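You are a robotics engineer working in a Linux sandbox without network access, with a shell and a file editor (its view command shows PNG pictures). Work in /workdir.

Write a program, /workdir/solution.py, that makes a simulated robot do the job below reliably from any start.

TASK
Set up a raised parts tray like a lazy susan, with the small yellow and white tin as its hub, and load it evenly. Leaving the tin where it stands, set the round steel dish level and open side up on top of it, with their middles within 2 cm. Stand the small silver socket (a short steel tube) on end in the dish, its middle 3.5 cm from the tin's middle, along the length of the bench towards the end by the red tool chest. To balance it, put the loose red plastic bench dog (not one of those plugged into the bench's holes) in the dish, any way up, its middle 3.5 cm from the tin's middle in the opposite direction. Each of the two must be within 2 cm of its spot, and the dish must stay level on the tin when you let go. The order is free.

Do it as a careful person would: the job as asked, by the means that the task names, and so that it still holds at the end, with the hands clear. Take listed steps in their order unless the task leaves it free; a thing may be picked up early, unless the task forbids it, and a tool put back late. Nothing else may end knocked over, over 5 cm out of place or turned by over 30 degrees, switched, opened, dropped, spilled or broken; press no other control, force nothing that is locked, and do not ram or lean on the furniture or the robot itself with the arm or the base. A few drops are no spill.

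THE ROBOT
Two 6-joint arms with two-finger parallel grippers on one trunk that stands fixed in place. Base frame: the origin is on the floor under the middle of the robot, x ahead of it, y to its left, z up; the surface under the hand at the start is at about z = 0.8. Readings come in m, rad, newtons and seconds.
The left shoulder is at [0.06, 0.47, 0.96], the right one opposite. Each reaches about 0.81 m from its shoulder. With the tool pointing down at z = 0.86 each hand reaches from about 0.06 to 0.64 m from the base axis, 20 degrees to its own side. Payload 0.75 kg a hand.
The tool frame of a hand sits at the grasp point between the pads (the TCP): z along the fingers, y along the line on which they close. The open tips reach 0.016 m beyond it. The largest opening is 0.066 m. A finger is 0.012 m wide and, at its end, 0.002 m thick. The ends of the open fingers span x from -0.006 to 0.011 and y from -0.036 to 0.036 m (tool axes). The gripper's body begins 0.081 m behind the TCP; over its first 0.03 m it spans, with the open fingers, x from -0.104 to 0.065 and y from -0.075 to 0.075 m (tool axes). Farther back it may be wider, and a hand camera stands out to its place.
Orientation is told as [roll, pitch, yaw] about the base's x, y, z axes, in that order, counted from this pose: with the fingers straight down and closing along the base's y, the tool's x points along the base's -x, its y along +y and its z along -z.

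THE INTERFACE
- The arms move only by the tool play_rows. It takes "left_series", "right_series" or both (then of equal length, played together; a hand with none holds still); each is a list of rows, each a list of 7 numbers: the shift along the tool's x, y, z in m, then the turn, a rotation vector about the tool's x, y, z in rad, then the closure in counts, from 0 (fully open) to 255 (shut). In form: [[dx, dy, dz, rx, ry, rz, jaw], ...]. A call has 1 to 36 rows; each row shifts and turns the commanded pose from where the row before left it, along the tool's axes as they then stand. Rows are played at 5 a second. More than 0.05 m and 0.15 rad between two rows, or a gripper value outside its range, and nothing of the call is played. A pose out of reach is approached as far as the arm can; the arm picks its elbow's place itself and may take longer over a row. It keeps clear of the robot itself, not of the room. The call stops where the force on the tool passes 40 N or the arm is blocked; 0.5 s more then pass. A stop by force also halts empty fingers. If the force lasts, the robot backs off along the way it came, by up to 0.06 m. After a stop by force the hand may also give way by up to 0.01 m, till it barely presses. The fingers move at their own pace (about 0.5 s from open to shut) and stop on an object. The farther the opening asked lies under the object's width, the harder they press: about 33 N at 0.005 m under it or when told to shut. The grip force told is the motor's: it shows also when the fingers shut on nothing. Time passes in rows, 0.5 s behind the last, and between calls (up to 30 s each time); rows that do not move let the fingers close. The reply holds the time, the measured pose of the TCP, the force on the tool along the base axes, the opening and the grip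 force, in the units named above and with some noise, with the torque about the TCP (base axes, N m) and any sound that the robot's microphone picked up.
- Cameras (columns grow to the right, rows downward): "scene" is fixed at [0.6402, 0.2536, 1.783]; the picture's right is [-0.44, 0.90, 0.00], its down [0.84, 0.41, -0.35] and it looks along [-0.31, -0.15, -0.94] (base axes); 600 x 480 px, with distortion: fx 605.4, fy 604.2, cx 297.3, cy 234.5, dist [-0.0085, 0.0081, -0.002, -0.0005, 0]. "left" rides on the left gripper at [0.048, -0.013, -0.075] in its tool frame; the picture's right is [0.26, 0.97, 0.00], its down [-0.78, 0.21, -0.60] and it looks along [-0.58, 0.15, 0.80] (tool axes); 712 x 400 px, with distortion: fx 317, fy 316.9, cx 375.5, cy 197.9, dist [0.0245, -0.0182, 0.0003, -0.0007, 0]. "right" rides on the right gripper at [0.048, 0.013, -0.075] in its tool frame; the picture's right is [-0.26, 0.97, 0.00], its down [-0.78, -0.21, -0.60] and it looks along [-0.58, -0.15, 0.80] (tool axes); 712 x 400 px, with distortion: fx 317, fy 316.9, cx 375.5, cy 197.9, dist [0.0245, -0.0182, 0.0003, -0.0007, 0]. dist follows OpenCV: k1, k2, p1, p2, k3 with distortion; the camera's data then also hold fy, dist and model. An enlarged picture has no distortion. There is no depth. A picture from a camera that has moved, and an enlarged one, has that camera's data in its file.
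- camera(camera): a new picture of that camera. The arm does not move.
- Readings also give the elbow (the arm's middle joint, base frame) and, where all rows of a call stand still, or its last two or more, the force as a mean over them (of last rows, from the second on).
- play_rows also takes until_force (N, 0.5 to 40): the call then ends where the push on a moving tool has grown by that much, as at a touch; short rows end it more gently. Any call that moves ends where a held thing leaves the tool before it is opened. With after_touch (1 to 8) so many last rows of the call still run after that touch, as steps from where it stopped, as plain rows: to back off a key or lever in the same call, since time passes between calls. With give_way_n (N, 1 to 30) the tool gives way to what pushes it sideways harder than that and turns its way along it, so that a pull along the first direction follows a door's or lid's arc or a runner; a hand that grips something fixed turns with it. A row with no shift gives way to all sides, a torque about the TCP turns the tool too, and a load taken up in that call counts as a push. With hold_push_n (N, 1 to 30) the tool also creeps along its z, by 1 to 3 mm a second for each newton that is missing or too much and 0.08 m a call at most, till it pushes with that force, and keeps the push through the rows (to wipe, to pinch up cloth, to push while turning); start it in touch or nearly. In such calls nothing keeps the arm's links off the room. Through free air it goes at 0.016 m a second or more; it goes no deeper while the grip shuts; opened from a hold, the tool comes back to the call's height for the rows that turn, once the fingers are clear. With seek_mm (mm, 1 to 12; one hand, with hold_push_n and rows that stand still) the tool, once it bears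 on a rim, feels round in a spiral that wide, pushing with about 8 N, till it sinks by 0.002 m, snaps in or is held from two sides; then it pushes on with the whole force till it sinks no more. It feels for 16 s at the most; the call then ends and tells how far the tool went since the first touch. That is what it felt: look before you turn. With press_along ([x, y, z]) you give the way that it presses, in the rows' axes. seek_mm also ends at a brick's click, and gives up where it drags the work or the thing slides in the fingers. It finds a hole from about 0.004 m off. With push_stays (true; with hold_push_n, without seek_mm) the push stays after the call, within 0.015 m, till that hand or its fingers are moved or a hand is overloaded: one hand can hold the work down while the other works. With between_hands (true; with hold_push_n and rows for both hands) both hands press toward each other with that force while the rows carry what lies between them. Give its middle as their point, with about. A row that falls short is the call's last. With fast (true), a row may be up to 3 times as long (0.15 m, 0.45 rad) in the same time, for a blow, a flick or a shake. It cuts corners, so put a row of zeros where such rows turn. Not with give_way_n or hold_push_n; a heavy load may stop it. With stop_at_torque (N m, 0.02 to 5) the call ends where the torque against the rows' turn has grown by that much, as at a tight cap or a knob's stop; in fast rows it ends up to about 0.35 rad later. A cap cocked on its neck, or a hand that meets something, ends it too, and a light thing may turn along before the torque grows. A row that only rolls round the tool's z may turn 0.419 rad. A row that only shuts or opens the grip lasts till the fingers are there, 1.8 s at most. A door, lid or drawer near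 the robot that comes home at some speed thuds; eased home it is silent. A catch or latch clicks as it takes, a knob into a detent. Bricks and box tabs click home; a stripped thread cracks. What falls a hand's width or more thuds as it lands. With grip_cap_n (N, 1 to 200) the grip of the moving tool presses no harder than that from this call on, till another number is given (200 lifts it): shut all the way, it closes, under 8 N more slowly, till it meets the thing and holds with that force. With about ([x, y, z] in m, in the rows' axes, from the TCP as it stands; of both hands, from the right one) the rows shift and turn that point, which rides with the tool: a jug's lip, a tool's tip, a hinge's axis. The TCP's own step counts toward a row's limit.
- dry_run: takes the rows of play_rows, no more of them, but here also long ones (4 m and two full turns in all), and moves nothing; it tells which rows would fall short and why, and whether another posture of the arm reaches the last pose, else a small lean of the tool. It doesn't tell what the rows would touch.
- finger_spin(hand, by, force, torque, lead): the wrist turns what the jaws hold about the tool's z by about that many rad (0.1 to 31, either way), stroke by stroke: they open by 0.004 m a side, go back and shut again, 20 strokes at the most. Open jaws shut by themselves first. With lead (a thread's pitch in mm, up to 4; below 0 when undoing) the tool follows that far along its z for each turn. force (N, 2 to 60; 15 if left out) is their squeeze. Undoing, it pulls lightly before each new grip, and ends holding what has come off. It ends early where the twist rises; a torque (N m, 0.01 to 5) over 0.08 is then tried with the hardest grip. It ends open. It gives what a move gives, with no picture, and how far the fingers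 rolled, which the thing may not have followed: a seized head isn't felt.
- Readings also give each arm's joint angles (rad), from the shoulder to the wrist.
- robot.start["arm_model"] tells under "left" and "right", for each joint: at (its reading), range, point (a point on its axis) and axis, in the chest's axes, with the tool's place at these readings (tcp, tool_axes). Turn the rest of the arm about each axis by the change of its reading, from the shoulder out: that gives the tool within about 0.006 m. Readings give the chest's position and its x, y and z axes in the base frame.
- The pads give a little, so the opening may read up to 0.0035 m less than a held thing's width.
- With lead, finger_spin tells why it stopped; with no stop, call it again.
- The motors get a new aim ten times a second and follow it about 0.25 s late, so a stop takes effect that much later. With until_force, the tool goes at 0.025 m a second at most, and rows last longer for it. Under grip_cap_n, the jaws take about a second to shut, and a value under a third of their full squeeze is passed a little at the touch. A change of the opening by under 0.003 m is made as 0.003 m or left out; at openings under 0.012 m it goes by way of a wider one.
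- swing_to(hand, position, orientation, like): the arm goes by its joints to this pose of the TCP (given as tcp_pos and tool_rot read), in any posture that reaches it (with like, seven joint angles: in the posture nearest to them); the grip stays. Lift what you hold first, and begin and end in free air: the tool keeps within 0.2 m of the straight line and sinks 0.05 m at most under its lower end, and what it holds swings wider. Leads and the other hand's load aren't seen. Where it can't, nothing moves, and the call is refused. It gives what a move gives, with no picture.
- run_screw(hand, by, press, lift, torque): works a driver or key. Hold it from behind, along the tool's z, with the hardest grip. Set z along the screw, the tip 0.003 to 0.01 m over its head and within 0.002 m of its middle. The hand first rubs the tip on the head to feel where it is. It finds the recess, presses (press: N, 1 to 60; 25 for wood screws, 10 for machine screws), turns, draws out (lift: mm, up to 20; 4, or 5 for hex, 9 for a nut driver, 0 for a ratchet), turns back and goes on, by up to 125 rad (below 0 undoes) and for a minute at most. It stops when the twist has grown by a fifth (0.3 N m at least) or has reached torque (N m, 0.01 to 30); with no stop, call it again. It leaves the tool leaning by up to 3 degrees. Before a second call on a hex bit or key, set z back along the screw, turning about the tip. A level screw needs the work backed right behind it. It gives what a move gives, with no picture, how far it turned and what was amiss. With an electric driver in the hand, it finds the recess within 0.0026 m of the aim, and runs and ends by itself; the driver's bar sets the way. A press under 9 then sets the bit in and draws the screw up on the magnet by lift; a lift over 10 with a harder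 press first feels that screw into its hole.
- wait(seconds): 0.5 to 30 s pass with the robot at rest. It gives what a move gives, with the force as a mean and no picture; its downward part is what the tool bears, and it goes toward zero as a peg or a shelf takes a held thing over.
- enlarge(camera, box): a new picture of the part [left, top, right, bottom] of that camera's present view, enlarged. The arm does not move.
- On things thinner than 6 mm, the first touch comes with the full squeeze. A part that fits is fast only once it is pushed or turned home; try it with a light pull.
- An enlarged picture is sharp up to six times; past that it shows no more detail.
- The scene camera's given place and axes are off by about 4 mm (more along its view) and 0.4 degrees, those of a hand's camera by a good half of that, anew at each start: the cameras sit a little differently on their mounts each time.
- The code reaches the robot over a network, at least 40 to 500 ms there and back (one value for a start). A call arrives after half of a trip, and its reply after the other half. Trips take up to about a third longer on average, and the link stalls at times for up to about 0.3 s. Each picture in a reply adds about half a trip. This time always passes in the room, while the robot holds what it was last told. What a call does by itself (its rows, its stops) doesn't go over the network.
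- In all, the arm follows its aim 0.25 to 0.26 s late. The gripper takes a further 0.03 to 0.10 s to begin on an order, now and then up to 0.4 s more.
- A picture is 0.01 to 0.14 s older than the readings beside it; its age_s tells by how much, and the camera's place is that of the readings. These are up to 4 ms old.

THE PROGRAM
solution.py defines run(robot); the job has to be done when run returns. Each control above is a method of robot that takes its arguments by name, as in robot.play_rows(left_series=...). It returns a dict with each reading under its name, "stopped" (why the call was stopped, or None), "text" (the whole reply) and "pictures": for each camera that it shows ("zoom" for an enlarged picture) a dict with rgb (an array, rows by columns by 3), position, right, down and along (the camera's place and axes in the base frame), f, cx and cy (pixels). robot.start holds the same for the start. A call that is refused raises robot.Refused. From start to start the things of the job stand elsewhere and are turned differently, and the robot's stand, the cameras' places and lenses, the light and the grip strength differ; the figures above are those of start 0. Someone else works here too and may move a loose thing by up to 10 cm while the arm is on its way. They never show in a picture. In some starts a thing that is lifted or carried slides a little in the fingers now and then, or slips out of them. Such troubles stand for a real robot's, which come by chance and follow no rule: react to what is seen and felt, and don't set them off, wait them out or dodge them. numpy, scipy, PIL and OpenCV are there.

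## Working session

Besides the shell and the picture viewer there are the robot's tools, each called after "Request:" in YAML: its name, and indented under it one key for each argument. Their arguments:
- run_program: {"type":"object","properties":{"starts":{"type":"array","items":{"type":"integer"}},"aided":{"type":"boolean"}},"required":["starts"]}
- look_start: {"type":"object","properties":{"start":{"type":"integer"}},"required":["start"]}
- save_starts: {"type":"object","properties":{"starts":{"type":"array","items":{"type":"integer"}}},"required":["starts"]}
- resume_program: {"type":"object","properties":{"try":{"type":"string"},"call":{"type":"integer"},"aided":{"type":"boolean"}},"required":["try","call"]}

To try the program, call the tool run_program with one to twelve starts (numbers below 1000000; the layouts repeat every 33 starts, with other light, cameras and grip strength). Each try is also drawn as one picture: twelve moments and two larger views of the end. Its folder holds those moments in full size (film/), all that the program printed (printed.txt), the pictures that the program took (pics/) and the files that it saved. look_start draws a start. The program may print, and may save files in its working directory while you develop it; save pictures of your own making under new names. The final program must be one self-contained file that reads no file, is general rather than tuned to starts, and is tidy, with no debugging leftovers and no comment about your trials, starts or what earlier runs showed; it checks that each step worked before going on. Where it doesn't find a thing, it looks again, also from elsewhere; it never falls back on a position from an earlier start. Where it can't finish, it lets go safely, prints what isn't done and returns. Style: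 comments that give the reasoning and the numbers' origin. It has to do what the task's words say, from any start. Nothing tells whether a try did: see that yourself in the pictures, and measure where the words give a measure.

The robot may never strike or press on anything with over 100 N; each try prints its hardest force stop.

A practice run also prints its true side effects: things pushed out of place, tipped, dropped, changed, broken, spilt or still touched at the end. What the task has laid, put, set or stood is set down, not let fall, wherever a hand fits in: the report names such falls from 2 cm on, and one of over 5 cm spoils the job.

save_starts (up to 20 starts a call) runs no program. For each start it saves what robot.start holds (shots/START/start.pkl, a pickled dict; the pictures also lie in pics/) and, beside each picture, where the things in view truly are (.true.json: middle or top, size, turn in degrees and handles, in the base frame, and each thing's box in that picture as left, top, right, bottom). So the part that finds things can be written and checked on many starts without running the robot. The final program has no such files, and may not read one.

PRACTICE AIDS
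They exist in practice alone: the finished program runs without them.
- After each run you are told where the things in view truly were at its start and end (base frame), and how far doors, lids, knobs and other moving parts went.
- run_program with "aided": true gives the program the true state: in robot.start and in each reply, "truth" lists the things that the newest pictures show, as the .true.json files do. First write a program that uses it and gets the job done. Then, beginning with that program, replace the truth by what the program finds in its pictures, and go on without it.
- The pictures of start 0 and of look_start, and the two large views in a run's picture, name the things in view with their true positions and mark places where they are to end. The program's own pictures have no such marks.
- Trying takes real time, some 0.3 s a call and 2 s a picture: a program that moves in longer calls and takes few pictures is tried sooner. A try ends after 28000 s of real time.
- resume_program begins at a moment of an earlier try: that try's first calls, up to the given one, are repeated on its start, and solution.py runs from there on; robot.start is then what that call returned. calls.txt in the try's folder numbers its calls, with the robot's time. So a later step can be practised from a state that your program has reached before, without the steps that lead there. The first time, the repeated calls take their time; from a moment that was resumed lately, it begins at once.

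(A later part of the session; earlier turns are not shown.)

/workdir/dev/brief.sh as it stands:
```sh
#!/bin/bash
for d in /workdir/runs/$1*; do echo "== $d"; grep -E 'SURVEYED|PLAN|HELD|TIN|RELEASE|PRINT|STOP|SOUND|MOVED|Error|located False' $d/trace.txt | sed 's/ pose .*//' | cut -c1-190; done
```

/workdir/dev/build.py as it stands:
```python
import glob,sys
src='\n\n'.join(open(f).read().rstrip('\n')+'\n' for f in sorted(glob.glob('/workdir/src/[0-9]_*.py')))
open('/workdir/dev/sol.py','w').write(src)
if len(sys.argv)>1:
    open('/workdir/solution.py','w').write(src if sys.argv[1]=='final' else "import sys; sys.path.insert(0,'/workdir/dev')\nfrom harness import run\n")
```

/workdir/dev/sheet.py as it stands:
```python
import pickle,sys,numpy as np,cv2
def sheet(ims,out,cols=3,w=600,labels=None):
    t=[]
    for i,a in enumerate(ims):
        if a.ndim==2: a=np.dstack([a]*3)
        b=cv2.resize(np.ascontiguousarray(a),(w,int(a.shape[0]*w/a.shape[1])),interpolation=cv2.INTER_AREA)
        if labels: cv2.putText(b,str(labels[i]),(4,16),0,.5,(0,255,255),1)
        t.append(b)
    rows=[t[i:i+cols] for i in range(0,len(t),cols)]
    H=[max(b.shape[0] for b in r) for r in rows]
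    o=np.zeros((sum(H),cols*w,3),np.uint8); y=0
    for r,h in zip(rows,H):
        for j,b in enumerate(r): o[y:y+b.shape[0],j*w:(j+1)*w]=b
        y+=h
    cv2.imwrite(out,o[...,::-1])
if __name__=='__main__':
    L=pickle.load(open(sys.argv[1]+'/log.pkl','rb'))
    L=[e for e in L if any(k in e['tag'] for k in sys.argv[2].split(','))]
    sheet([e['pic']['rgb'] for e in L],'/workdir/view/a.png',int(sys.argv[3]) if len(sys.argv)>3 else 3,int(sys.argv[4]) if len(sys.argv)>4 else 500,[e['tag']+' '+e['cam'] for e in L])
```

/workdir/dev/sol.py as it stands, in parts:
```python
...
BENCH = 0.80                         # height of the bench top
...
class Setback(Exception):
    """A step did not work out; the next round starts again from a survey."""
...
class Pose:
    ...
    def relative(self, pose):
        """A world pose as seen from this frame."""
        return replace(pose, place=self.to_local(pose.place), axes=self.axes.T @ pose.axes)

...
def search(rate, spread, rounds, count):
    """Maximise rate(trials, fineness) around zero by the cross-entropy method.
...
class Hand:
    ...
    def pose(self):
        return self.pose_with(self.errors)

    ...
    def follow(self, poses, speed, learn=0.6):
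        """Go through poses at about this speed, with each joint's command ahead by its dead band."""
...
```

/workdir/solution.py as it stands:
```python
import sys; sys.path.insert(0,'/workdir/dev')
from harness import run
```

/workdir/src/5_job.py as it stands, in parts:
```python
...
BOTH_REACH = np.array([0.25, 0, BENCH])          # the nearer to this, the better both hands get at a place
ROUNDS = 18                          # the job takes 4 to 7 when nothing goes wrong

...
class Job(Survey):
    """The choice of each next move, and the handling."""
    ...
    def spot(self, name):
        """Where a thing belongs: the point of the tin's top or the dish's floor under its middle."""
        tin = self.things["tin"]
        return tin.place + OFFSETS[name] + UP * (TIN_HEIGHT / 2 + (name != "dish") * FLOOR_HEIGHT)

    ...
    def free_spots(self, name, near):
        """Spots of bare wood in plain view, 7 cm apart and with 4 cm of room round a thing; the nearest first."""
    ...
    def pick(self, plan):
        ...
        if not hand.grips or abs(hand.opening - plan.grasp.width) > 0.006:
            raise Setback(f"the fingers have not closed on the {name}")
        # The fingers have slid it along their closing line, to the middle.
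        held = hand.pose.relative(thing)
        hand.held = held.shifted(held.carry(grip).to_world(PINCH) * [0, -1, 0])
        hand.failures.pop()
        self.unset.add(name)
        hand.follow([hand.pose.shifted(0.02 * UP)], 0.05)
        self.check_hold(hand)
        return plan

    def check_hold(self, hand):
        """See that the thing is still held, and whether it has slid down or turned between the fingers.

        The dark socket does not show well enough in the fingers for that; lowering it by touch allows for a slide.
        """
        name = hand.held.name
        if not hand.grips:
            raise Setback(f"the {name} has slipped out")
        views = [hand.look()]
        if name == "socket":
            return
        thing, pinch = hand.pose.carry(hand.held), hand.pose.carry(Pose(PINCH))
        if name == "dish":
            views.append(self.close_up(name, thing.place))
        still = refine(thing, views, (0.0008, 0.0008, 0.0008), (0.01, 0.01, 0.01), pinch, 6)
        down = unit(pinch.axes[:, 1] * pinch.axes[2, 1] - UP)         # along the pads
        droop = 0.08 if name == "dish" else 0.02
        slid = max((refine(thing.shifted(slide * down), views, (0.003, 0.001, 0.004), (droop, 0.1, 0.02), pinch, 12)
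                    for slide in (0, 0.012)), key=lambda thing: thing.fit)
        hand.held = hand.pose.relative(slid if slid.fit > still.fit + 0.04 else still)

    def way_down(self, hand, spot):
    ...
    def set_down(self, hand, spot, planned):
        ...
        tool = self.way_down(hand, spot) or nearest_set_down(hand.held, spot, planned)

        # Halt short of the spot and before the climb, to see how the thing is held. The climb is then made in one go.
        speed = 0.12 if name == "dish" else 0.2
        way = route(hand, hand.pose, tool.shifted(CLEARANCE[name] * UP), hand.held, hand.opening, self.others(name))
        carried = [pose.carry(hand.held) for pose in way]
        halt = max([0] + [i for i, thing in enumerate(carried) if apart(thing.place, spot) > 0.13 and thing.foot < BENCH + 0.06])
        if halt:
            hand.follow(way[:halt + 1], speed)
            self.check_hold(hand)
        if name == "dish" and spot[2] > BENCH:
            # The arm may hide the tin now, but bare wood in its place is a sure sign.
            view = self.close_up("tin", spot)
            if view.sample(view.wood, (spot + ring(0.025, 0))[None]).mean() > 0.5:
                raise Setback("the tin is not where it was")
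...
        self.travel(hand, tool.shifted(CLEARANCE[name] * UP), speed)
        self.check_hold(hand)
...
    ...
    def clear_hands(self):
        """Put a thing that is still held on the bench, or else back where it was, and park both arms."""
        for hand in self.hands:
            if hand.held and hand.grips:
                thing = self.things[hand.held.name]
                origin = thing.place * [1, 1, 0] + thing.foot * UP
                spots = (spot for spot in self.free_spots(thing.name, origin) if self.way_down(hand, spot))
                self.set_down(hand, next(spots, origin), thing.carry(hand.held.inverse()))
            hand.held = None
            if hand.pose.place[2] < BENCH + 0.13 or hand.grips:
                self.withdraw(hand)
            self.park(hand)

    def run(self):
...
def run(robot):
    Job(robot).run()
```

```bash
cd /workdir && grep -B16 -A8 'STOPPED stopped in row 4' runs/027_start248/trace.txt | cut -c1-210; cat > /tmp/slides.py <<'E'
import re,glob,numpy as np
for f in sorted(glob.glob('/workdir/runs/0[12]*/trace.txt')):
    if not any(f'/0{k}_' in f for k in (16,19,20,22,24,25,27)): continue
    seq=[]
    for l in open(f):
        m=re.search(r'HELD (\w+) \[(.*?)\] lean (\d+).*true \[(.*?)\]',l)
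        if m: seq.append((m[1],np.array(m[2].split(),float),np.array(m[4].split(),float)))
        if 'RELEASE' in l or 'left the tool' in l and 'STOPPED' in l or 'slipped out' in l:
            if seq:
                d=[np.linalg.norm(s[2]-seq[0][2]) for s in seq]; e=[np.linalg.norm(s[1]-seq[0][1]) for s in seq]
                if max(d)>5 or max(e)>5: print(f.split('/')[-2],seq[0][0],'true',np.round(d),'seen',np.round(e),'OUT' if 'RELEASE' not in l else 'set')
            seq=[]
E
python /tmp/slides.py
```

```text
[163.3 c110 p49]  jaw right 66 -> 66.0 force 0.1 shift [ 0.3  0.1 -1.2]
[168.5 c111 p49]  follow right n 22 to [388.5   9.7 925.1] err [ 0.3 -1.4 -1.1] 0.2deg q [1.02, 0.94, 0.7, -0.05, 1.36, 0.56] sag [0, 0, 0, 0, 0, 0]
[168.5 c112 p50]  look right located True pose [388.9   7.9 924.2] jump [ 0.  -0.4  0.2] 0.2deg errors [ 10.4  -1.2   0.3 -43.6  13.7  14.   15.6  -3.3  -2.6]
[168.5 c112 p50]   rest dog fit 0.97 at [400.4  15.7 820.5] foot 800.0 lean 0.0 | true d [14.4 -6.3 -0.5] foot 800 tilt 0
[168.5 c112 p50]   fit dog fit 0.98 at [400.2  15.9 820.5] foot 800.0 lean 0.0 | true d [14.2 -6.1 -0.5] foot 800 tilt 0 moved [-0.2  0.2  0. ] 0.2
[172.7 c113 p50]  jaw right 66 -> 66.0 force 0.1 shift [0.7 0.8 0.2]
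[174.3 c114 p50]  follow right n 4 to [393.1  12.2 895.6] err [-0.2 -0.3 -1.5] 0.2deg q [1.01, 0.97, 0.73, -0.05, 1.28, 0.56] sag [0, 0, 0, 0, 0, 0]
[174.3 c115 p51]  look right located True pose [392.8  11.7 894.2] jump [-0.1 -0.3  0.1] 0.1deg errors [  9.9  -1.6   1.  -42.   13.   12.2  15.6  -3.6  -2.4]
[174.3 c115 p51]   fit dog fit 0.97 at [400.3  15.7 820.5] foot 800.0 lean 0.0 | true d [14.3 -6.3 -0.5] foot 800 tilt 0 moved [ 0.  -0.2  0. ] 0.2
[176.6 c116 p51]  follow right n 1 to [397.8  14.4 866. ] err [ 0.6 -0.7 -0.5] 0.2deg q [1.01, 1.02, 0.75, -0.06, 1.22, 0.56] sag [0, 1, -4, 2, 3, -2]
[176.6 c117 p52]  look right located True pose [398.4  14.1 865.9] jump [0.  0.4 0.4] 0.1deg errors [ 10.3  -2.    0.4 -42.5  12.9  11.9  15.6  -3.5  -2.4]
[176.6 c117 p52]   fit dog fit 0.97 at [400.5  15.6 820.5] foot 800.0 lean 0.0 | true d [14.5 -6.4 -0.5] foot 800 tilt 0 moved [ 0.2 -0.1  0. ] 0.2
[179.0 c118 p52]  follow right n 1 to [402.6  16.7 836.5] err [-1.   0.2 -1.2] 0.1deg q [1.0, 1.07, 0.75, -0.05, 1.16, 0.56] sag [-1, 1, -4, 2, 5, -4]
[179.0 c119 p53]  look right located True pose [401.6  16.5 835.3] jump [-0.1 -0.4 -0. ] 0.1deg errors [ 10.   -2.1   0.4 -41.7  15.2  11.9  15.7  -3.4  -2.4]
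[179.0 c119 p53]   fit dog fit 0.95 at [400.5  15.6 820.5] foot 800.0 lean 0.0 | true d [14.5 -6.4 -0.5] foot 800 tilt 0 moved [-0. -0.  0.] 0.5
[182.8 c120 p53]  jaw right 0 -> 43.9 force 32.0 shift [ 0.3 -0.1  0. ]
[185.1 c121 p53] STOPPED stopped in row 4 (right hand): the held thing left the tool; the commanded pose is now the measured one
[185.1 c121 p53] PRINT Setback: the right arm was stopped: stopped in row 4 (right hand): the held thing left the tool; the commanded pose is now the measured one.
[186.4 c122 p53] STOPPED stopped in row 1 (right hand): the held thing left the tool; the commanded pose is now the measured one
[186.4 c122 p53] PRINT Setback: the right arm was stopped: stopped in row 1 (right hand): the held thing left the tool; the commanded pose is now the measured one.
[188.4 c123 p53]  follow right n 3 to [393.5  13.6 937.2] err [ 1.2  0.3 17.8] 1.9deg q [1.01, 0.9, 0.67, -0.05, 1.35, 0.55] sag [0, 18, 0, 0, 2, -1]
[193.6 c124 p53]  follow right n 21 to [  60.1 -220.  1050. ] err [-0.6 -0.4 -0.7] 1.2deg q [1.64, -0.15, 1.76, 0.02, 1.52, 0.07] sag [0, 18, 0, 0, 2, -1]
[194.4 c126 p54]   fit dish fit 0.73 at [ 382.6 -221.7  893. ] foot 872.0 lean 0.0 | true d [12.6 -4.7  0. ] foot 872 tilt 0 moved [ 0.1 -0.   0. ] 0.0
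[194.4 c126 p54]   rest dish fit 0.73 at [ 382.6 -221.7  893. ] foot 872.0 lean 0.0 | true d [12.6 -4.7  0. ] foot 872 tilt 0
[194.4 c127 p55]   fit dog fit 0.43 at [418.7 -12.3 820.5] foot 800.0 lean 0.0 | true d [15.7 -9.3 -1.5] foot 800 tilt 90 moved [ 18.3 -27.9   0. ] 33.8
019_start114 dish true [0. 5. 9.] seen [ 0.  6. 10.] set
019_start36 dog true [ 0. 58.] seen [ 0. 29.] OUT
020_start36 dish true [0. 6. 6.] seen [0. 6. 7.] set
020_start36 socket true [0. 8. 8.] seen [0. 0. 0.] set
022_start177 dish true [ 0.  8. 11.] seen [0. 4. 6.] set
024_start199 dish true [0. 2. 6.] seen [0. 1. 3.] set
025_start207 socket true [ 0.  1. 16.] seen [0. 0. 0.] set
027_start231 dish true [ 0. 36.] seen [ 0. 35.] OUT
```

```bash
cd /workdir && python dev/show.py runs/027_start248 50-53 2 700
```

```text
(no output)
```

View /workdir/view/a.png

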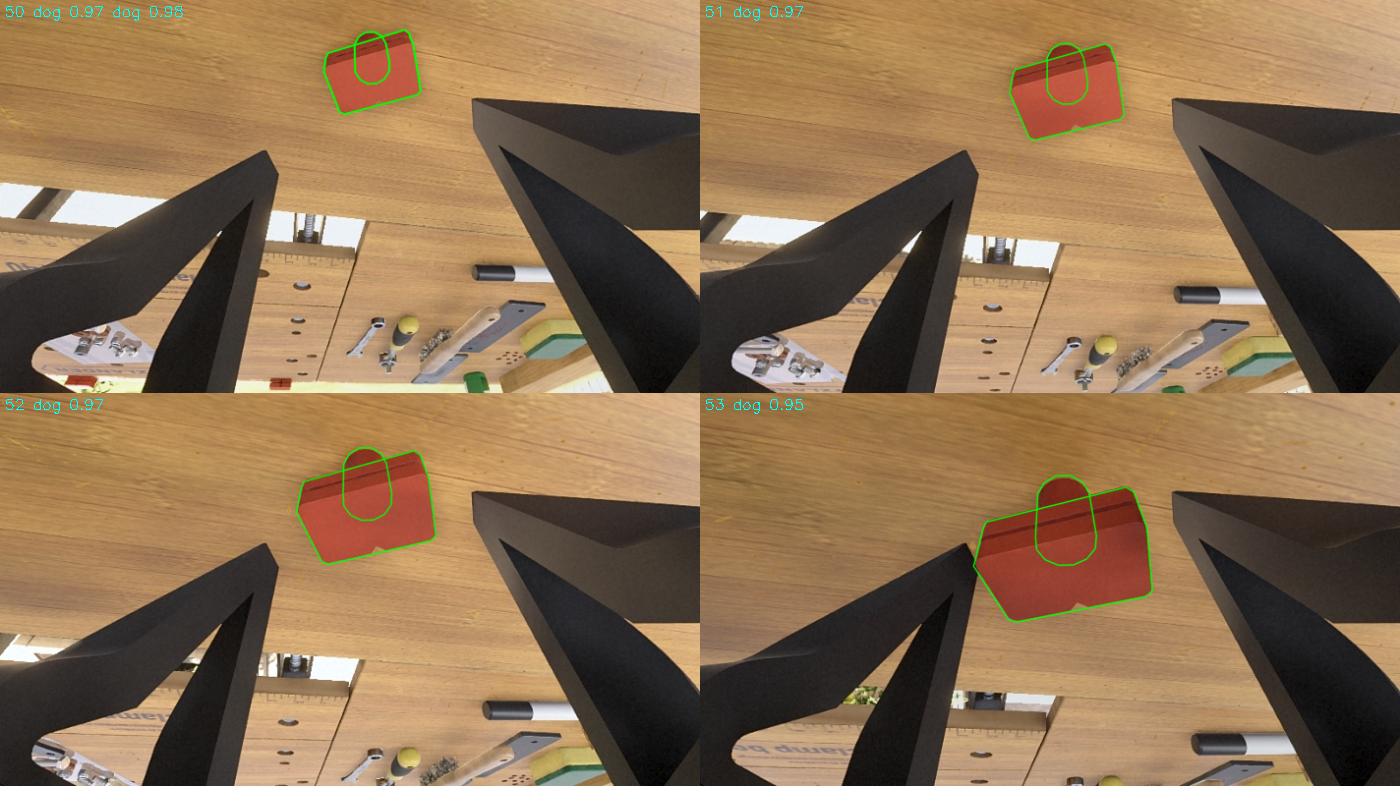

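```bash
cd /workdir && bash dev/brief.sh 025_start207 | tail -8 | cut -c1-170; sed -n '119,125p' runs/027_start248/calls.txt
```

```text
[171.3 c114 p46] RELEASE dog foot over support 0.3
[183.3 c121 p49] SURVEYED tin 0.81 [-0. -0.  0.] dish 0.74 [-0.3  0.3  0. ] dog 0.93 [-0.6  0.2  0.5] socket 1.00 [-0.5 -1.   0. ]
[183.3 c121 p49] PLAN socket left cost 0.64 spot [345.9 163.8 886. ] tilt 0 width 0.018
[207.2 c134 p54]   HELD socket [ 7.7 -0.  10.8] lean 0 width 17.3 | true [ 7.6  1.3 10.1] err [ 0.1 -1.3  0.8] tilt 1 foot 0.824
[211.9 c136 p55]   HELD socket [ 7.7 -0.  10.8] lean 0 width 17.3 | true [ 7.3  0.4 10.6] err [ 0.4 -0.4  0.3] tilt 0 foot 0.908
[222.5 c146 p56] RELEASE socket foot over support -1.0
[231.9 c153 p59] SURVEYED tin 0.81 [-0. -0.  0.] dish 0.73 [-0.   0.2  0. ] dog 0.93 [-0.5  0.3  0.5] socket 0.85 [-0.2  1.   0. ]
[231.9 c153 p59] PRINT The dish is on the tin, with the socket and the dog at their spots.
119 179.1 s camera
120 182.8 s play_rows
121 185.1 s play_rows
122 186.4 s play_rows
123 188.4 s play_rows
124 193.6 s play_rows
125 194.4 s swing_to
```

```bash
cd /workdir && python - <<'E'
def sub(path,old,new,count=1):
    s=open(path).read(); assert s.count(old)==1,(path,old,s.count(old))
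    open(path,'w').write(s.replace(old,new))
J='src/5_job.py'
sub(J,'''ROUNDS = 18 ''','''SAFE_SLIDE = 0.015                   # after more than this, the pads hold a thing by little but its edge
ROUNDS = 18 ''')
sub(J,'''        self.check_hold(hand)
        return plan

    def check_hold(self, hand):
''','''        self.check_hold(hand, SAFE_SLIDE)
        return plan

    def check_hold(self, hand, allowed=np.inf):
''')
sub(J,'''        hand.held = hand.pose.relative(slid if slid.fit > still.fit + 0.04 else still)
''','''        seen = slid if slid.fit > still.fit + 0.04 else still
        hand.held = hand.pose.relative(seen)
        if np.linalg.norm(seen.place - thing.place) > allowed:
            raise Setback(f"the {name} has slid too far in the fingers, and needs a new grip")
''')
sub(J,'''            hand.follow(way[:halt + 1], speed)
            self.check_hold(hand)
''','''            hand.follow(way[:halt + 1], speed)
            self.check_hold(hand, SAFE_SLIDE if spot[2] > BENCH else np.inf)
''')
sub(J,'self.free_spots(thing.name, origin) if','self.free_spots(thing.name, hand.pose.place) if')
E
python dev/build.py stub; cat > dev/scenario.py <<'E'
START=int(os.getcwd().split('start')[-1])
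NAME,AT={2:('dish',1),5:('dog',1),11:('dish',0),12:('socket',1)}[START]
def scenario(robot):
    f=Job.check_hold; n=[0]
    def check_hold(job,hand,*a):
        f(job,hand,*a)
        if hand.held.name==NAME:
            n[0]+=1
            if n[0]==AT+1: raise Setback('scenario: put it down again')
    Job.check_hold=check_hold
    sol.run(robot)
E
sed -n '/def set_down/,$p' src/5_job.py
```

```text
    def set_down(self, hand, spot, planned):
        """Set the held thing down on a spot, in the best way for the hold as it is, or else as planned."""
        name = hand.held.name
        tool = self.way_down(hand, spot) or nearest_set_down(hand.held, spot, planned)

        # Halt short of the spot and before the climb, to see how the thing is held. The climb is then made in one go.
        speed = 0.12 if name == "dish" else 0.2
        way = route(hand, hand.pose, tool.shifted(CLEARANCE[name] * UP), hand.held, hand.opening, self.others(name))
        carried = [pose.carry(hand.held) for pose in way]
        halt = max([0] + [i for i, thing in enumerate(carried) if apart(thing.place, spot) > 0.13 and thing.foot < BENCH + 0.06])
        if halt:
            hand.follow(way[:halt + 1], speed)
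            self.check_hold(hand, SAFE_SLIDE if spot[2] > BENCH else np.inf)
        if name == "dish" and spot[2] > BENCH:
            # The arm may hide the tin now, but bare wood in its place is a sure sign.
            view = self.close_up("tin", spot)
            if view.sample(view.wood, (spot + ring(0.025, 0))[None]).mean() > 0.5:
                raise Setback("the tin is not where it was")
        tool = nearest_set_down(hand.held, spot, tool)
        self.travel(hand, tool.shifted(CLEARANCE[name] * UP), speed)
        self.check_hold(hand)
        tool = nearest_set_down(hand.held, spot, tool)
        hand.move(tool.shifted(0.018 * UP), 0.04)
        hand.look()
        tool = nearest_set_down(hand.held, spot, tool)

        # In free air the hand keeps within 3 mm of its aim; 4.5 mm behind it, the thing rests with a few newtons.
        for height in np.arange(0.014, -0.023, -0.003):
            hand.follow([tool.shifted(height * UP)], 0.02, learn=0)
            if hand.pose.place[2] > tool.place[2] + height + 0.0045:
                break
        else:
            raise Setback(f"the {name} finds nothing to rest on")
        self.things[name] = tool.carry(hand.held)
        self.unset.discard(name)
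        self.withdraw(hand)

    def withdraw(self, hand):
        """Let go of whatever rests between the fingers, and draw them back along their length."""
        if hand.grips:
            hand.let_go()
        if hand.pose.place[2] < HIGH:
            hand.follow([hand.pose.backed(distance) for distance in (0.01, 0.03, 0.06)], 0.06)

    def clear_hands(self):
        """Put a thing that is still held on the bench, or else back where it was, and park both arms."""
        for hand in self.hands:
            if hand.held and hand.grips:
                thing = self.things[hand.held.name]
                origin = thing.place * [1, 1, 0] + thing.foot * UP
                spots = (spot for spot in self.free_spots(thing.name, hand.pose.place) if self.way_down(hand, spot))
                self.set_down(hand, next(spots, origin), thing.carry(hand.held.inverse()))
            hand.held = None
            if hand.pose.place[2] < BENCH + 0.13 or hand.grips:
                self.withdraw(hand)
            self.park(hand)

    def run(self):
        idle = 0                         # rounds in a row in which no move was to be found
        for rounds_left in reversed(range(ROUNDS)):
            try:
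                self.clear_hands()
                self.survey()
                if self.is_done("dish") and not self.tin_checked:
                    self.check_tin()
                    self.tin_checked = True
                if not self.left_to_do() or not rounds_left or idle == 2:
                    break
                idle += 1
                plan = self.next_plan()
                idle = 0
                self.tin_checked = plan.thing.name != "dish" and self.is_done("dish")
                plan = self.pick(plan)
                self.set_down(plan.hand, plan.spot, plan.release)
            except (Setback, self.robot.Refused) as setback:
                print(f"Setback: {setback}.")
        if self.left_to_do():
            print(f"Not done: the {' and the '.join(self.left_to_do())}.")
        else:
            print("The dish is on the tin, with the socket and the dog at their spots.")


def run(robot):
    Job(robot).run()
```

Request:
run_program:
  starts: [2,5,11,12]
  aided: true

```text
start 2: the program ran to its end; ended at 238 s after 165 calls; force stops 0; side effects: none; picture: runs/028_start2/film.png
truly, at the start (base frame, m): steel parts dish middle [0.434, 0.326, 0.821], turned -11.0 degrees; small wax polish tin middle [0.335, 0.044, 0.836], turned -90.0 degrees; thirteen millimetre socket middle [0.491, -0.207, 0.814], turned 2.0 degrees; bench dog middle [0.453, -0.124, 0.82], turned -46.0 degrees; left vice crank middle [0.353, -0.001, 0.739], turned to 0.0 degrees (shut -144.0, open 4680.0); marker cap middle [0.605, 0.215, 0.81], turned 5.0 degrees; marker pen middle [0.6, 0.266, 0.809], turned 5.0 degrees; vice jaw middle [0.676, -0.317, 0.789], slid to 0.0 (shut -0.002, open 0.065)
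truly, at the end (base frame, m): steel parts dish middle [0.335, 0.044, 0.893], turned -55.0 degrees; small wax polish tin middle [0.335, 0.044, 0.836], turned -90.0 degrees; thirteen millimetre socket middle [0.337, 0.081, 0.9], turned 12.0 degrees; bench dog middle [0.334, 0.009, 0.906], turned -106.0 degrees
truly, parts that move: left vice crank turns from -144 (shut) to 4680 (open) degrees: 0 at the start, 0 to 0 on the way, 0 at the end; vice jaw slides from -2 (shut) to 65 (open) mm: 0 at the start, 0 to 0 on the way, 0 at the end; right vice crank turns from -144 (shut) to 4680 (open) degrees: 0 at the start, 0 to 0 on the way, 0 at the end
Setback: scenario: put it down again.
The dish is on the tin, with the socket and the dog at their spots.
sim 236s real 317s cpu 55s pics 63

start 5: the program ran to its end; ended at 231 s after 155 calls; force stops 0; side effects: none; picture: runs/028_start5/film.png
truly, at the start (base frame, m): steel parts dish middle [0.443, 0.061, 0.821], turned -129.0 degrees; small wax polish tin middle [0.354, -0.108, 0.836], turned -90.0 degrees; thirteen millimetre socket middle [0.515, -0.279, 0.814], turned 73.0 degrees; bench dog middle [0.336, -0.379, 0.82], turned -77.0 degrees; left vice crank middle [0.353, 0.049, 0.739], turned to 0.0 degrees (shut -144.0, open 4680.0); right vice crank middle [0.353, -0.582, 0.739], turned to 0.0 degrees (shut -144.0, open 4680.0); vice jaw middle [0.676, -0.267, 0.789], slid to 0.0 (shut -0.002, open 0.065)
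truly, at the end (base frame, m): steel parts dish middle [0.356, -0.106, 0.893], turned -135.0 degrees; small wax polish tin middle [0.355, -0.108, 0.836], turned -90.0 degrees; thirteen millimetre socket middle [0.355, -0.072, 0.9], turned 117.0 degrees; bench dog middle [0.353, -0.142, 0.906], turned -75.0 degrees
truly, parts that move: left vice crank turns from -144 (shut) to 4680 (open) degrees: 0 at the start, 0 to 0 on the way, 0 at the end; right vice crank turns from -144 (shut) to 4680 (open) degrees: 0 at the start, 0 to 0 on the way, 0 at the end; vice jaw slides from -2 (shut) to 65 (open) mm: 0 at the start, 0 to 0 on the way, 0 at the end
Setback: scenario: put it down again.
The dish is on the tin, with the socket and the dog at their spots.
sim 229s real 296s cpu 51s pics 58

start 11: the program ran to its end; ended at 339 s after 208 calls; force stops 0; side effects: none; picture: runs/028_start11/film.png
truly, at the start (base frame, m): steel parts dish middle [0.472, 0.164, 0.821], turned -2.0 degrees; small wax polish tin middle [0.329, -0.002, 0.836], turned -90.0 degrees; thirteen millimetre socket middle [0.52, -0.194, 0.814], turned -66.0 degrees; bench dog middle [0.41, -0.163, 0.82], turned -115.0 degrees; left vice crank middle [0.353, -0.051, 0.739], turned to 0.0 degrees (shut -144.0, open 4680.0); marker cap middle [0.605, 0.165, 0.81], turned 5.0 degrees; vice jaw middle [0.676, -0.367, 0.789], slid to 0.0 (shut -0.002, open 0.065); marker pen middle [0.6, 0.216, 0.809], turned 5.0 degrees
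truly, at the end (base frame, m): steel parts dish middle [0.331, -0.004, 0.893], turned -32.0 degrees; small wax polish tin middle [0.331, -0.004, 0.836], turned -92.0 degrees; thirteen millimetre socket middle [0.333, 0.036, 0.9], turned -47.0 degrees; bench dog middle [0.329, -0.037, 0.906], turned -115.0 degrees
truly, parts that move: left vice crank turns from -144 (shut) to 4680 (open) degrees: 0 at the start, 0 to 0 on the way, 0 at the end; vice jaw slides from -2 (shut) to 65 (open) mm: 0 at the start, 0 to 0 on the way, 0 at the end
Setback: scenario: put it down again.
Setback: the dog is not where it was.
Setback: the dog has slid too far in the fingers, and needs a new grip.
Setback: the right arm was stopped: stopped in row 1 (right hand): the held thing left the tool; the commanded pose is now the measured one.
The dish is on the tin, with the socket and the dog at their spots.
sim 336s real 422s cpu 72s pics 85

start 12: the program ran to its end; ended at 251 s after 159 calls; force stops 0; side effects: none; picture: runs/028_start12/film.png
truly, at the start (base frame, m): steel parts dish middle [0.4, 0.119, 0.821], turned -135.0 degrees; small wax polish tin middle [0.334, -0.238, 0.836], turned -90.0 degrees; thirteen millimetre socket middle [0.491, -0.304, 0.814], turned 18.0 degrees; bench dog middle [0.316, -0.435, 0.82], turned -141.0 degrees; left vice crank middle [0.353, -0.051, 0.739], turned to 0.0 degrees (shut -144.0, open 4680.0); marker cap middle [0.605, 0.165, 0.81], turned 5.0 degrees; marker pen middle [0.6, 0.216, 0.809], turned 5.0 degrees; vice jaw middle [0.676, -0.367, 0.789], slid to 0.0 (shut -0.002, open 0.065); right vice crank middle [0.353, -0.682, 0.739], turned to 0.0 degrees (shut -144.0, open 4680.0)
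truly, at the end (base frame, m): steel parts dish middle [0.339, -0.234, 0.893], turned -147.0 degrees; small wax polish tin middle [0.336, -0.237, 0.836], turned -90.0 degrees; thirteen millimetre socket middle [0.336, -0.204, 0.9], turned 96.0 degrees; bench dog middle [0.336, -0.27, 0.906], turned -105.0 degrees
truly, parts that move: left vice crank turns from -144 (shut) to 4680 (open) degrees: 0 at the start, 0 to 0 on the way, 0 at the end; vice jaw slides from -2 (shut) to 65 (open) mm: 0 at the start, 0 to 0 on the way, 0 at the end; right vice crank turns from -144 (shut) to 4680 (open) degrees: 0 at the start, 0 to 0 on the way, 0 at the end
Setback: scenario: put it down again.
The dish is on the tin, with the socket and the dog at their spots.
sim 249s real 309s cpu 48s pics 58
```

```bash
cd /workdir && mv dev/scenario.py dev/scenario_putdown.py; bash dev/brief.sh 028_start11 | cut -c1-170; grep -B22 -A6 'slid too far' runs/028_start11/trace.txt | cut -c1-200
```

```text
== /workdir/runs/028_start11
[  4.1 c13 p11] SURVEYED dish 0.64 [-1.3 -1.4  0. ] tin 0.84 [0. 0. 0.] dog 1.02 [-4.4 -3.3  0.5] socket 1.07 [-2.   2.1  0. ]
[  4.1 c13 p11] PLAN dish left cost 0.87 spot [328.9  -4.4 872. ] tilt 20 width 0.002
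[ 35.0 c27 p17]   HELD dish [  5.1 -61.4  37.2] lean 2 width 4.0 | true [  4.  -59.7  35.3] err [ 1.1 -1.7  1.9] tilt 1 foot 0.815
[ 35.0 c27 p17] PRINT Setback: scenario: put it down again.
[ 39.0 c30 p19]   HELD dish [  4.8 -61.3  37.1] lean 4 width 4.0 | true [  4.1 -59.1  34.8] err [ 0.7 -2.2  2.3] tilt 1 foot 0.852
[ 44.4 c33 p21]   HELD dish [  4.  -61.3  37.5] lean 5 width 4.0 | true [  2.6 -58.4  35.4] err [ 1.4 -2.9  2.1] tilt 3 foot 0.84
[ 58.5 c43 p22] RELEASE dish foot over support -2.2
[ 72.3 c52 p26] SURVEYED dish 0.63 [-1.8 -2.6  0. ] tin 0.84 [-0.  0.  0.] dog 1.02 [-4.5 -3.3  0.5] socket 1.06 [-1.9  1.8  0. ]
[ 72.3 c52 p26] PLAN dish left cost 0.89 spot [328.9  -4.4 872. ] tilt 20 width 0.002
[ 99.4 c66 p32]   HELD dish [ -1.1 -60.3  36.4] lean 3 width 2.3 | true [ -2.8 -57.4  35.3] err [ 1.7 -2.8  1.1] tilt 1 foot 0.815
[105.1 c69 p34]   HELD dish [  0.  -59.9  42.1] lean 5 width 2.3 | true [  0.1 -58.7  41.6] err [-0.1 -1.2  0.5] tilt 4 foot 0.835
[112.0 c73 p37]   HELD dish [  2.4 -59.8  46.8] lean 2 width 2.3 | true [  1.5 -60.7  46.8] err [ 0.9  0.9 -0. ] tilt 2 foot 0.906
[125.8 c83 p38] RELEASE dish foot over support 0.5
[136.0 c90 p41] SURVEYED tin 0.84 [-2.  2.  0.] dish 0.64 [-0.1  0.   0. ] dog 1.02 [-4.5 -3.2  0.5] socket 1.07 [-1.9  1.8  0. ]
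[151.3 c95 p42] TIN moved [0. 0. 0.] fit 0.84 err [-2.  2.  0.]
[151.3 c95 p42] PLAN dog right cost 0.63 spot [328.9 -39.4 886. ] tilt 10 width 0.019
[165.9 c100 p43] MOVED bench dog [0.41, -0.163, 0.82] -> [0.465, -0.157, 0.82] tilt 69 since pic 43
[165.9 c101 p44] MOVED bench dog [0.465, -0.157, 0.82] -> [0.486, -0.155, 0.816] tilt 73 since pic 43
[165.9 c101 p44] PRINT Setback: the dog is not where it was.
[169.1 c102 p44] MOVED bench dog [0.486, -0.155, 0.816] -> [0.485, -0.137, 0.813] tilt 90 since pic 44
[174.8 c107 p47] SURVEYED tin 0.84 [-2.  2.  0.] dish 0.63 [-0.2  0.1  0. ] dog 0.84 [-6.6  6.7  7.5] socket 1.07 [-1.9  1.8  0. ]
[174.8 c107 p47] PLAN dog right cost 1.02 spot [328.9 -39.4 886. ] tilt 10 width 0.044
[201.7 c120 p52]   HELD dog [ 6.4 -0.3 10.2] lean 72 width 18.8 | true [ 6.2 -0.1  6.7] err [ 0.2 -0.2  3.4] tilt 108 foot 0.817
[204.6 c122 p53] PRINT Setback: the dog has slid too far in the fingers, and needs a new grip.
[206.9 c123 p53] STOPPED stopped in row 1 (right hand): the held thing left the tool; the commanded
[206.9 c123 p53] PRINT Setback: the right arm was stopped: stopped in row 1 (right hand): the held thing left the tool; the commanded
[215.3 c137 p64] SURVEYED tin 0.84 [-2.  2.  0.] dish 0.62 [-0.2  0.   0. ] dog 0.97 [-1.6  0.9  0.5] socket 1.06 [-1.9  1.8  0. ]
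[215.3 c137 p64] PLAN dog right cost 0.70 spot [328.9 -39.4 886. ] tilt 10 width 0.019
[246.3 c150 p69]   HELD dog [ 3.8 -0.2 15.6] lean 1 width 18.8 | true [ 5.9 -0.3 10.7] err [-2.1  0.2  4.9] tilt 179 foot 0.825
[251.1 c152 p70]   HELD dog [ 4.1 -0.4 14.1] lean 2 width 18.8 | true [ 5.3 -0.  10.8] err [-1.2 -0.4  3.3] tilt 179 foot 0.913
[264.5 c163 p71] RELEASE dog foot over support -3.3
[274.5 c170 p74] SURVEYED tin 0.84 [-2.  2.  0.] dish 0.62 [-0.3 -0.3  0. ] dog 0.88 [ 0.3 -0.3  0.5] socket 1.06 [-1.9  1.8  0. ]
[274.5 c170 p74] PLAN socket right cost 0.96 spot [328.9  30.6 886. ] tilt 10 width 0.018
[301.0 c184 p79]   HELD socket [ 0.6 -0.   5.3] lean 0 width 18.2 | true [-0.4 -2.7  5.1] err [1.  2.7 0.2] tilt 0 foot 0.823
[303.6 c186 p80]   HELD socket [ 0.6 -0.   5.3] lean 0 width 17.8 | true [ 0.6 -1.8  4.7] err [0.  1.8 0.6] tilt 0 foot 0.844
[308.2 c188 p81]  look right located False
[308.2 c188 p81]   HELD socket [ 0.6 -0.   5.3] lean 0 width 17.8 | true [ 0.8 -3.   4. ] err [-0.2  3.   1.2] tilt 0 foot 0.909
[313.2 c192 p82]  look right located False
[326.1 c201 p82] RELEASE socket foot over support -4.0
[336.1 c208 p85] SURVEYED tin 0.84 [-2.  2.  0.] dish 0.62 [-0.4  0.1  0. ] dog 0.88 [0.4 0.  0.5] socket 0.81 [-0.5 -0.6  0. ]
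[336.1 c208 p85] PRINT The dish is on the tin, with the socket and the dog at their spots.
[191.9 c112 p48]  follow right n 5 to [ 486.6 -139.6  880.5] err [-0.8 -0.4 -1.6] 0.4deg q [0.74, 0.86, 0.98, -0.21, 1.19, 1.03] sag [0, 0, 0, 0, 0, 0]
[191.9 c113 p49]  look right located True pose [ 485.5 -139.6  879.4] jump [-0.3  0.4  0.4] 0.1deg errors [-15.5   3.8 -14.9  60.4  31.4  54.    3.2  -6.4  -3. ]
[191.9 c113 p49]   fit dog fit 0.98 at [ 484.  -138.7  813.5] foot 800.0 lean 90.0 | true d [-1.  -1.7  0.5] foot 800 tilt 90 moved [0.  0.1 0. ] 0.5
[194.4 c114 p49]  follow right n 1 to [ 491.6 -141.   851. ] err [ 0.2 -0.5 -1.3] 0.1deg q [0.73, 0.9, 1.01, -0.22, 1.12, 1.03] sag [0, 0, -2, 1, 3, -2]
[194.4 c115 p50]  look right located True pose [ 491.2 -141.8  849.1] jump [-0.7 -0.2 -0.6] 0.1deg errors [-15.3   5.2 -13.9  61.   29.8  52.9   2.8  -6.7  -2.5]
[194.4 c115 p50]   fit dog fit 0.95 at [ 484.  -138.8  813.5] foot 800.0 lean 90.0 | true d [-1.  -1.8  0.5] foot 800 tilt 90 moved [-0.  -0.2  0. ] 0.2
[197.0 c116 p50]  follow right n 1 to [ 496.6 -142.8  821.4] err [-1.5 -0.7 -0.7] 0.3deg q [0.73, 0.95, 1.02, -0.23, 1.06, 1.03] sag [0, 2, -8, 2, 5, -1]
[197.0 c117 p51]  look right located True pose [ 495.6 -142.9  821.3] jump [0.5 0.6 0.6] 0.1deg errors [-15.1   3.7 -14.8  61.1  31.1  54.1   3.2  -6.3  -3. ]
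[197.0 c117 p51]   fit dog fit 0.87 at [ 484.1 -138.8  813.5] foot 800.0 lean 90.0 | true d [-0.9 -1.8  0.5] foot 800 tilt 90 moved [0.1 0.1 0. ] 0.1
[200.3 c118 p51]  jaw right 0 -> 18.8 force 32.6 shift [ 0.5 -0.3 -0.9]
[201.7 c119 p51]  follow right n 1 to [ 496.1 -143.2  840.3] err [1.  1.6 3. ] 0.6deg q [0.73, 0.92, 1.0, -0.22, 1.1, 1.02] sag [0, 2, 2, -3, 1, 1]
[201.7 c120 p52]  look right located True pose [ 496.6 -141.9  843.7] jump [-0.5 -0.3  0.4] 0.1deg errors [-14.9   2.4 -14.7  59.9  32.7  54.3   2.7  -6.4  -3.3]
[201.7 c120 p52]   fit dog fit 0.47 at [ 487.1 -139.5  835.7] foot 821.8 lean 90.0 | true d [-4.9 -1.5 -0.3] foot 817 tilt 108 moved [ 2.8 -1.5 -1.2] 1.1
[201.7 c120 p52]   fit dog fit 0.87 at [ 492.2 -140.7  832.6] foot 813.4 lean 72.2 | true d [ 0.2 -2.7 -3.4] foot 817 tilt 108 moved [ 7.9 -2.7 -4.3] 17.7
[201.7 c120 p52]   fit dog fit 0.86 at [ 492.2 -140.4  833. ] foot 813.1 lean 72.5 | true d [ 0.2 -2.4 -3. ] foot 817 tilt 108 moved [ 7.9 -2.5  8.1] 17.5
[201.7 c120 p52]   HELD dog [ 6.4 -0.3 10.2] lean 72 width 18.8 | true [ 6.2 -0.1  6.7] err [ 0.2 -0.2  3.4] tilt 108 foot 0.817
[201.7 c120 p52] SET_DOWN
[204.6 c121 p52]  follow right n 3 to [ 444.6 -131.9  872.6] err [ 0.3 -1.2 -0.8] 0.2deg q [0.79, 0.81, 1.11, -0.19, 1.17, 1.25] sag [1, 2, 1, -1, 2, 2]
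[204.6 c122 p53]  look right located True pose [ 445.3 -133.5  871.7] jump [ 0.5 -0.4 -0.1] 0.2deg errors [-16.3   2.6 -14.6  61.6  32.7  55.8   2.9  -6.5  -3.3]
[204.6 c122 p53]   fit dog fit 0.27 at [ 435.6 -125.1  863.8] foot 842.6 lean 68.2 | true d [-0.4 -8.1 40.8] foot 801 tilt 171 moved [-5.1  6.3  3.1] 9.1
[204.6 c122 p53]   fit dog fit 0.51 at [ 432.9 -124.8  853.9] foot 830.3 lean 57.7 | true d [-3.1 -7.8 30.9] foot 801 tilt 171 moved [-7.8  6.6 -6.9] 18.2
[204.6 c122 p53]   fit dog fit 0.59 at [ 436.8 -125.1  841.2] foot 815.5 lean 46.7 | true d [ 0.8 -8.1 18.2] foot 801 tilt 171 moved [-3.9  6.3 -7.6] 29.5
[204.6 c122 p53] PRINT Setback: the dog has slid too far in the fingers, and needs a new grip.
[204.6 c122 p53] SET_DOWN
[206.9 c123 p53] STOPPED stopped in row 1 (right hand): the held thing left the tool; the commanded pose is now the measured one
[206.9 c123 p53] PRINT Setback: the right arm was stopped: stopped in row 1 (right hand): the held thing left the tool; the commanded pose is now the measured one.
[209.0 c124 p53]  follow right n 3 to [ 437.  -131.5  931.5] err [ 0.2  2.8 14.4] 1.8deg q [0.81, 0.71, 1.01, -0.18, 1.33, 1.24] sag [0, 16, 5, -5, 1, 4]
[214.4 c125 p53]  follow right n 22 to [  60.  -219.9 1050. ] err [-0.6 -3.2 -3.7] 1.4deg q [1.62, -0.15, 1.78, -0.09, 1.5, -0.02] sag [0, 16, 5, -5, 1, 4]
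[215.3 c127 p54]   fit dish fit 0.62 at [329.7  -7.4 893. ] foot 872.0 lean 0.0 | true d [-0.3 -2.4  0. ] foot 872 tilt 0 moved [-0. -0.  0.] 0.0
```

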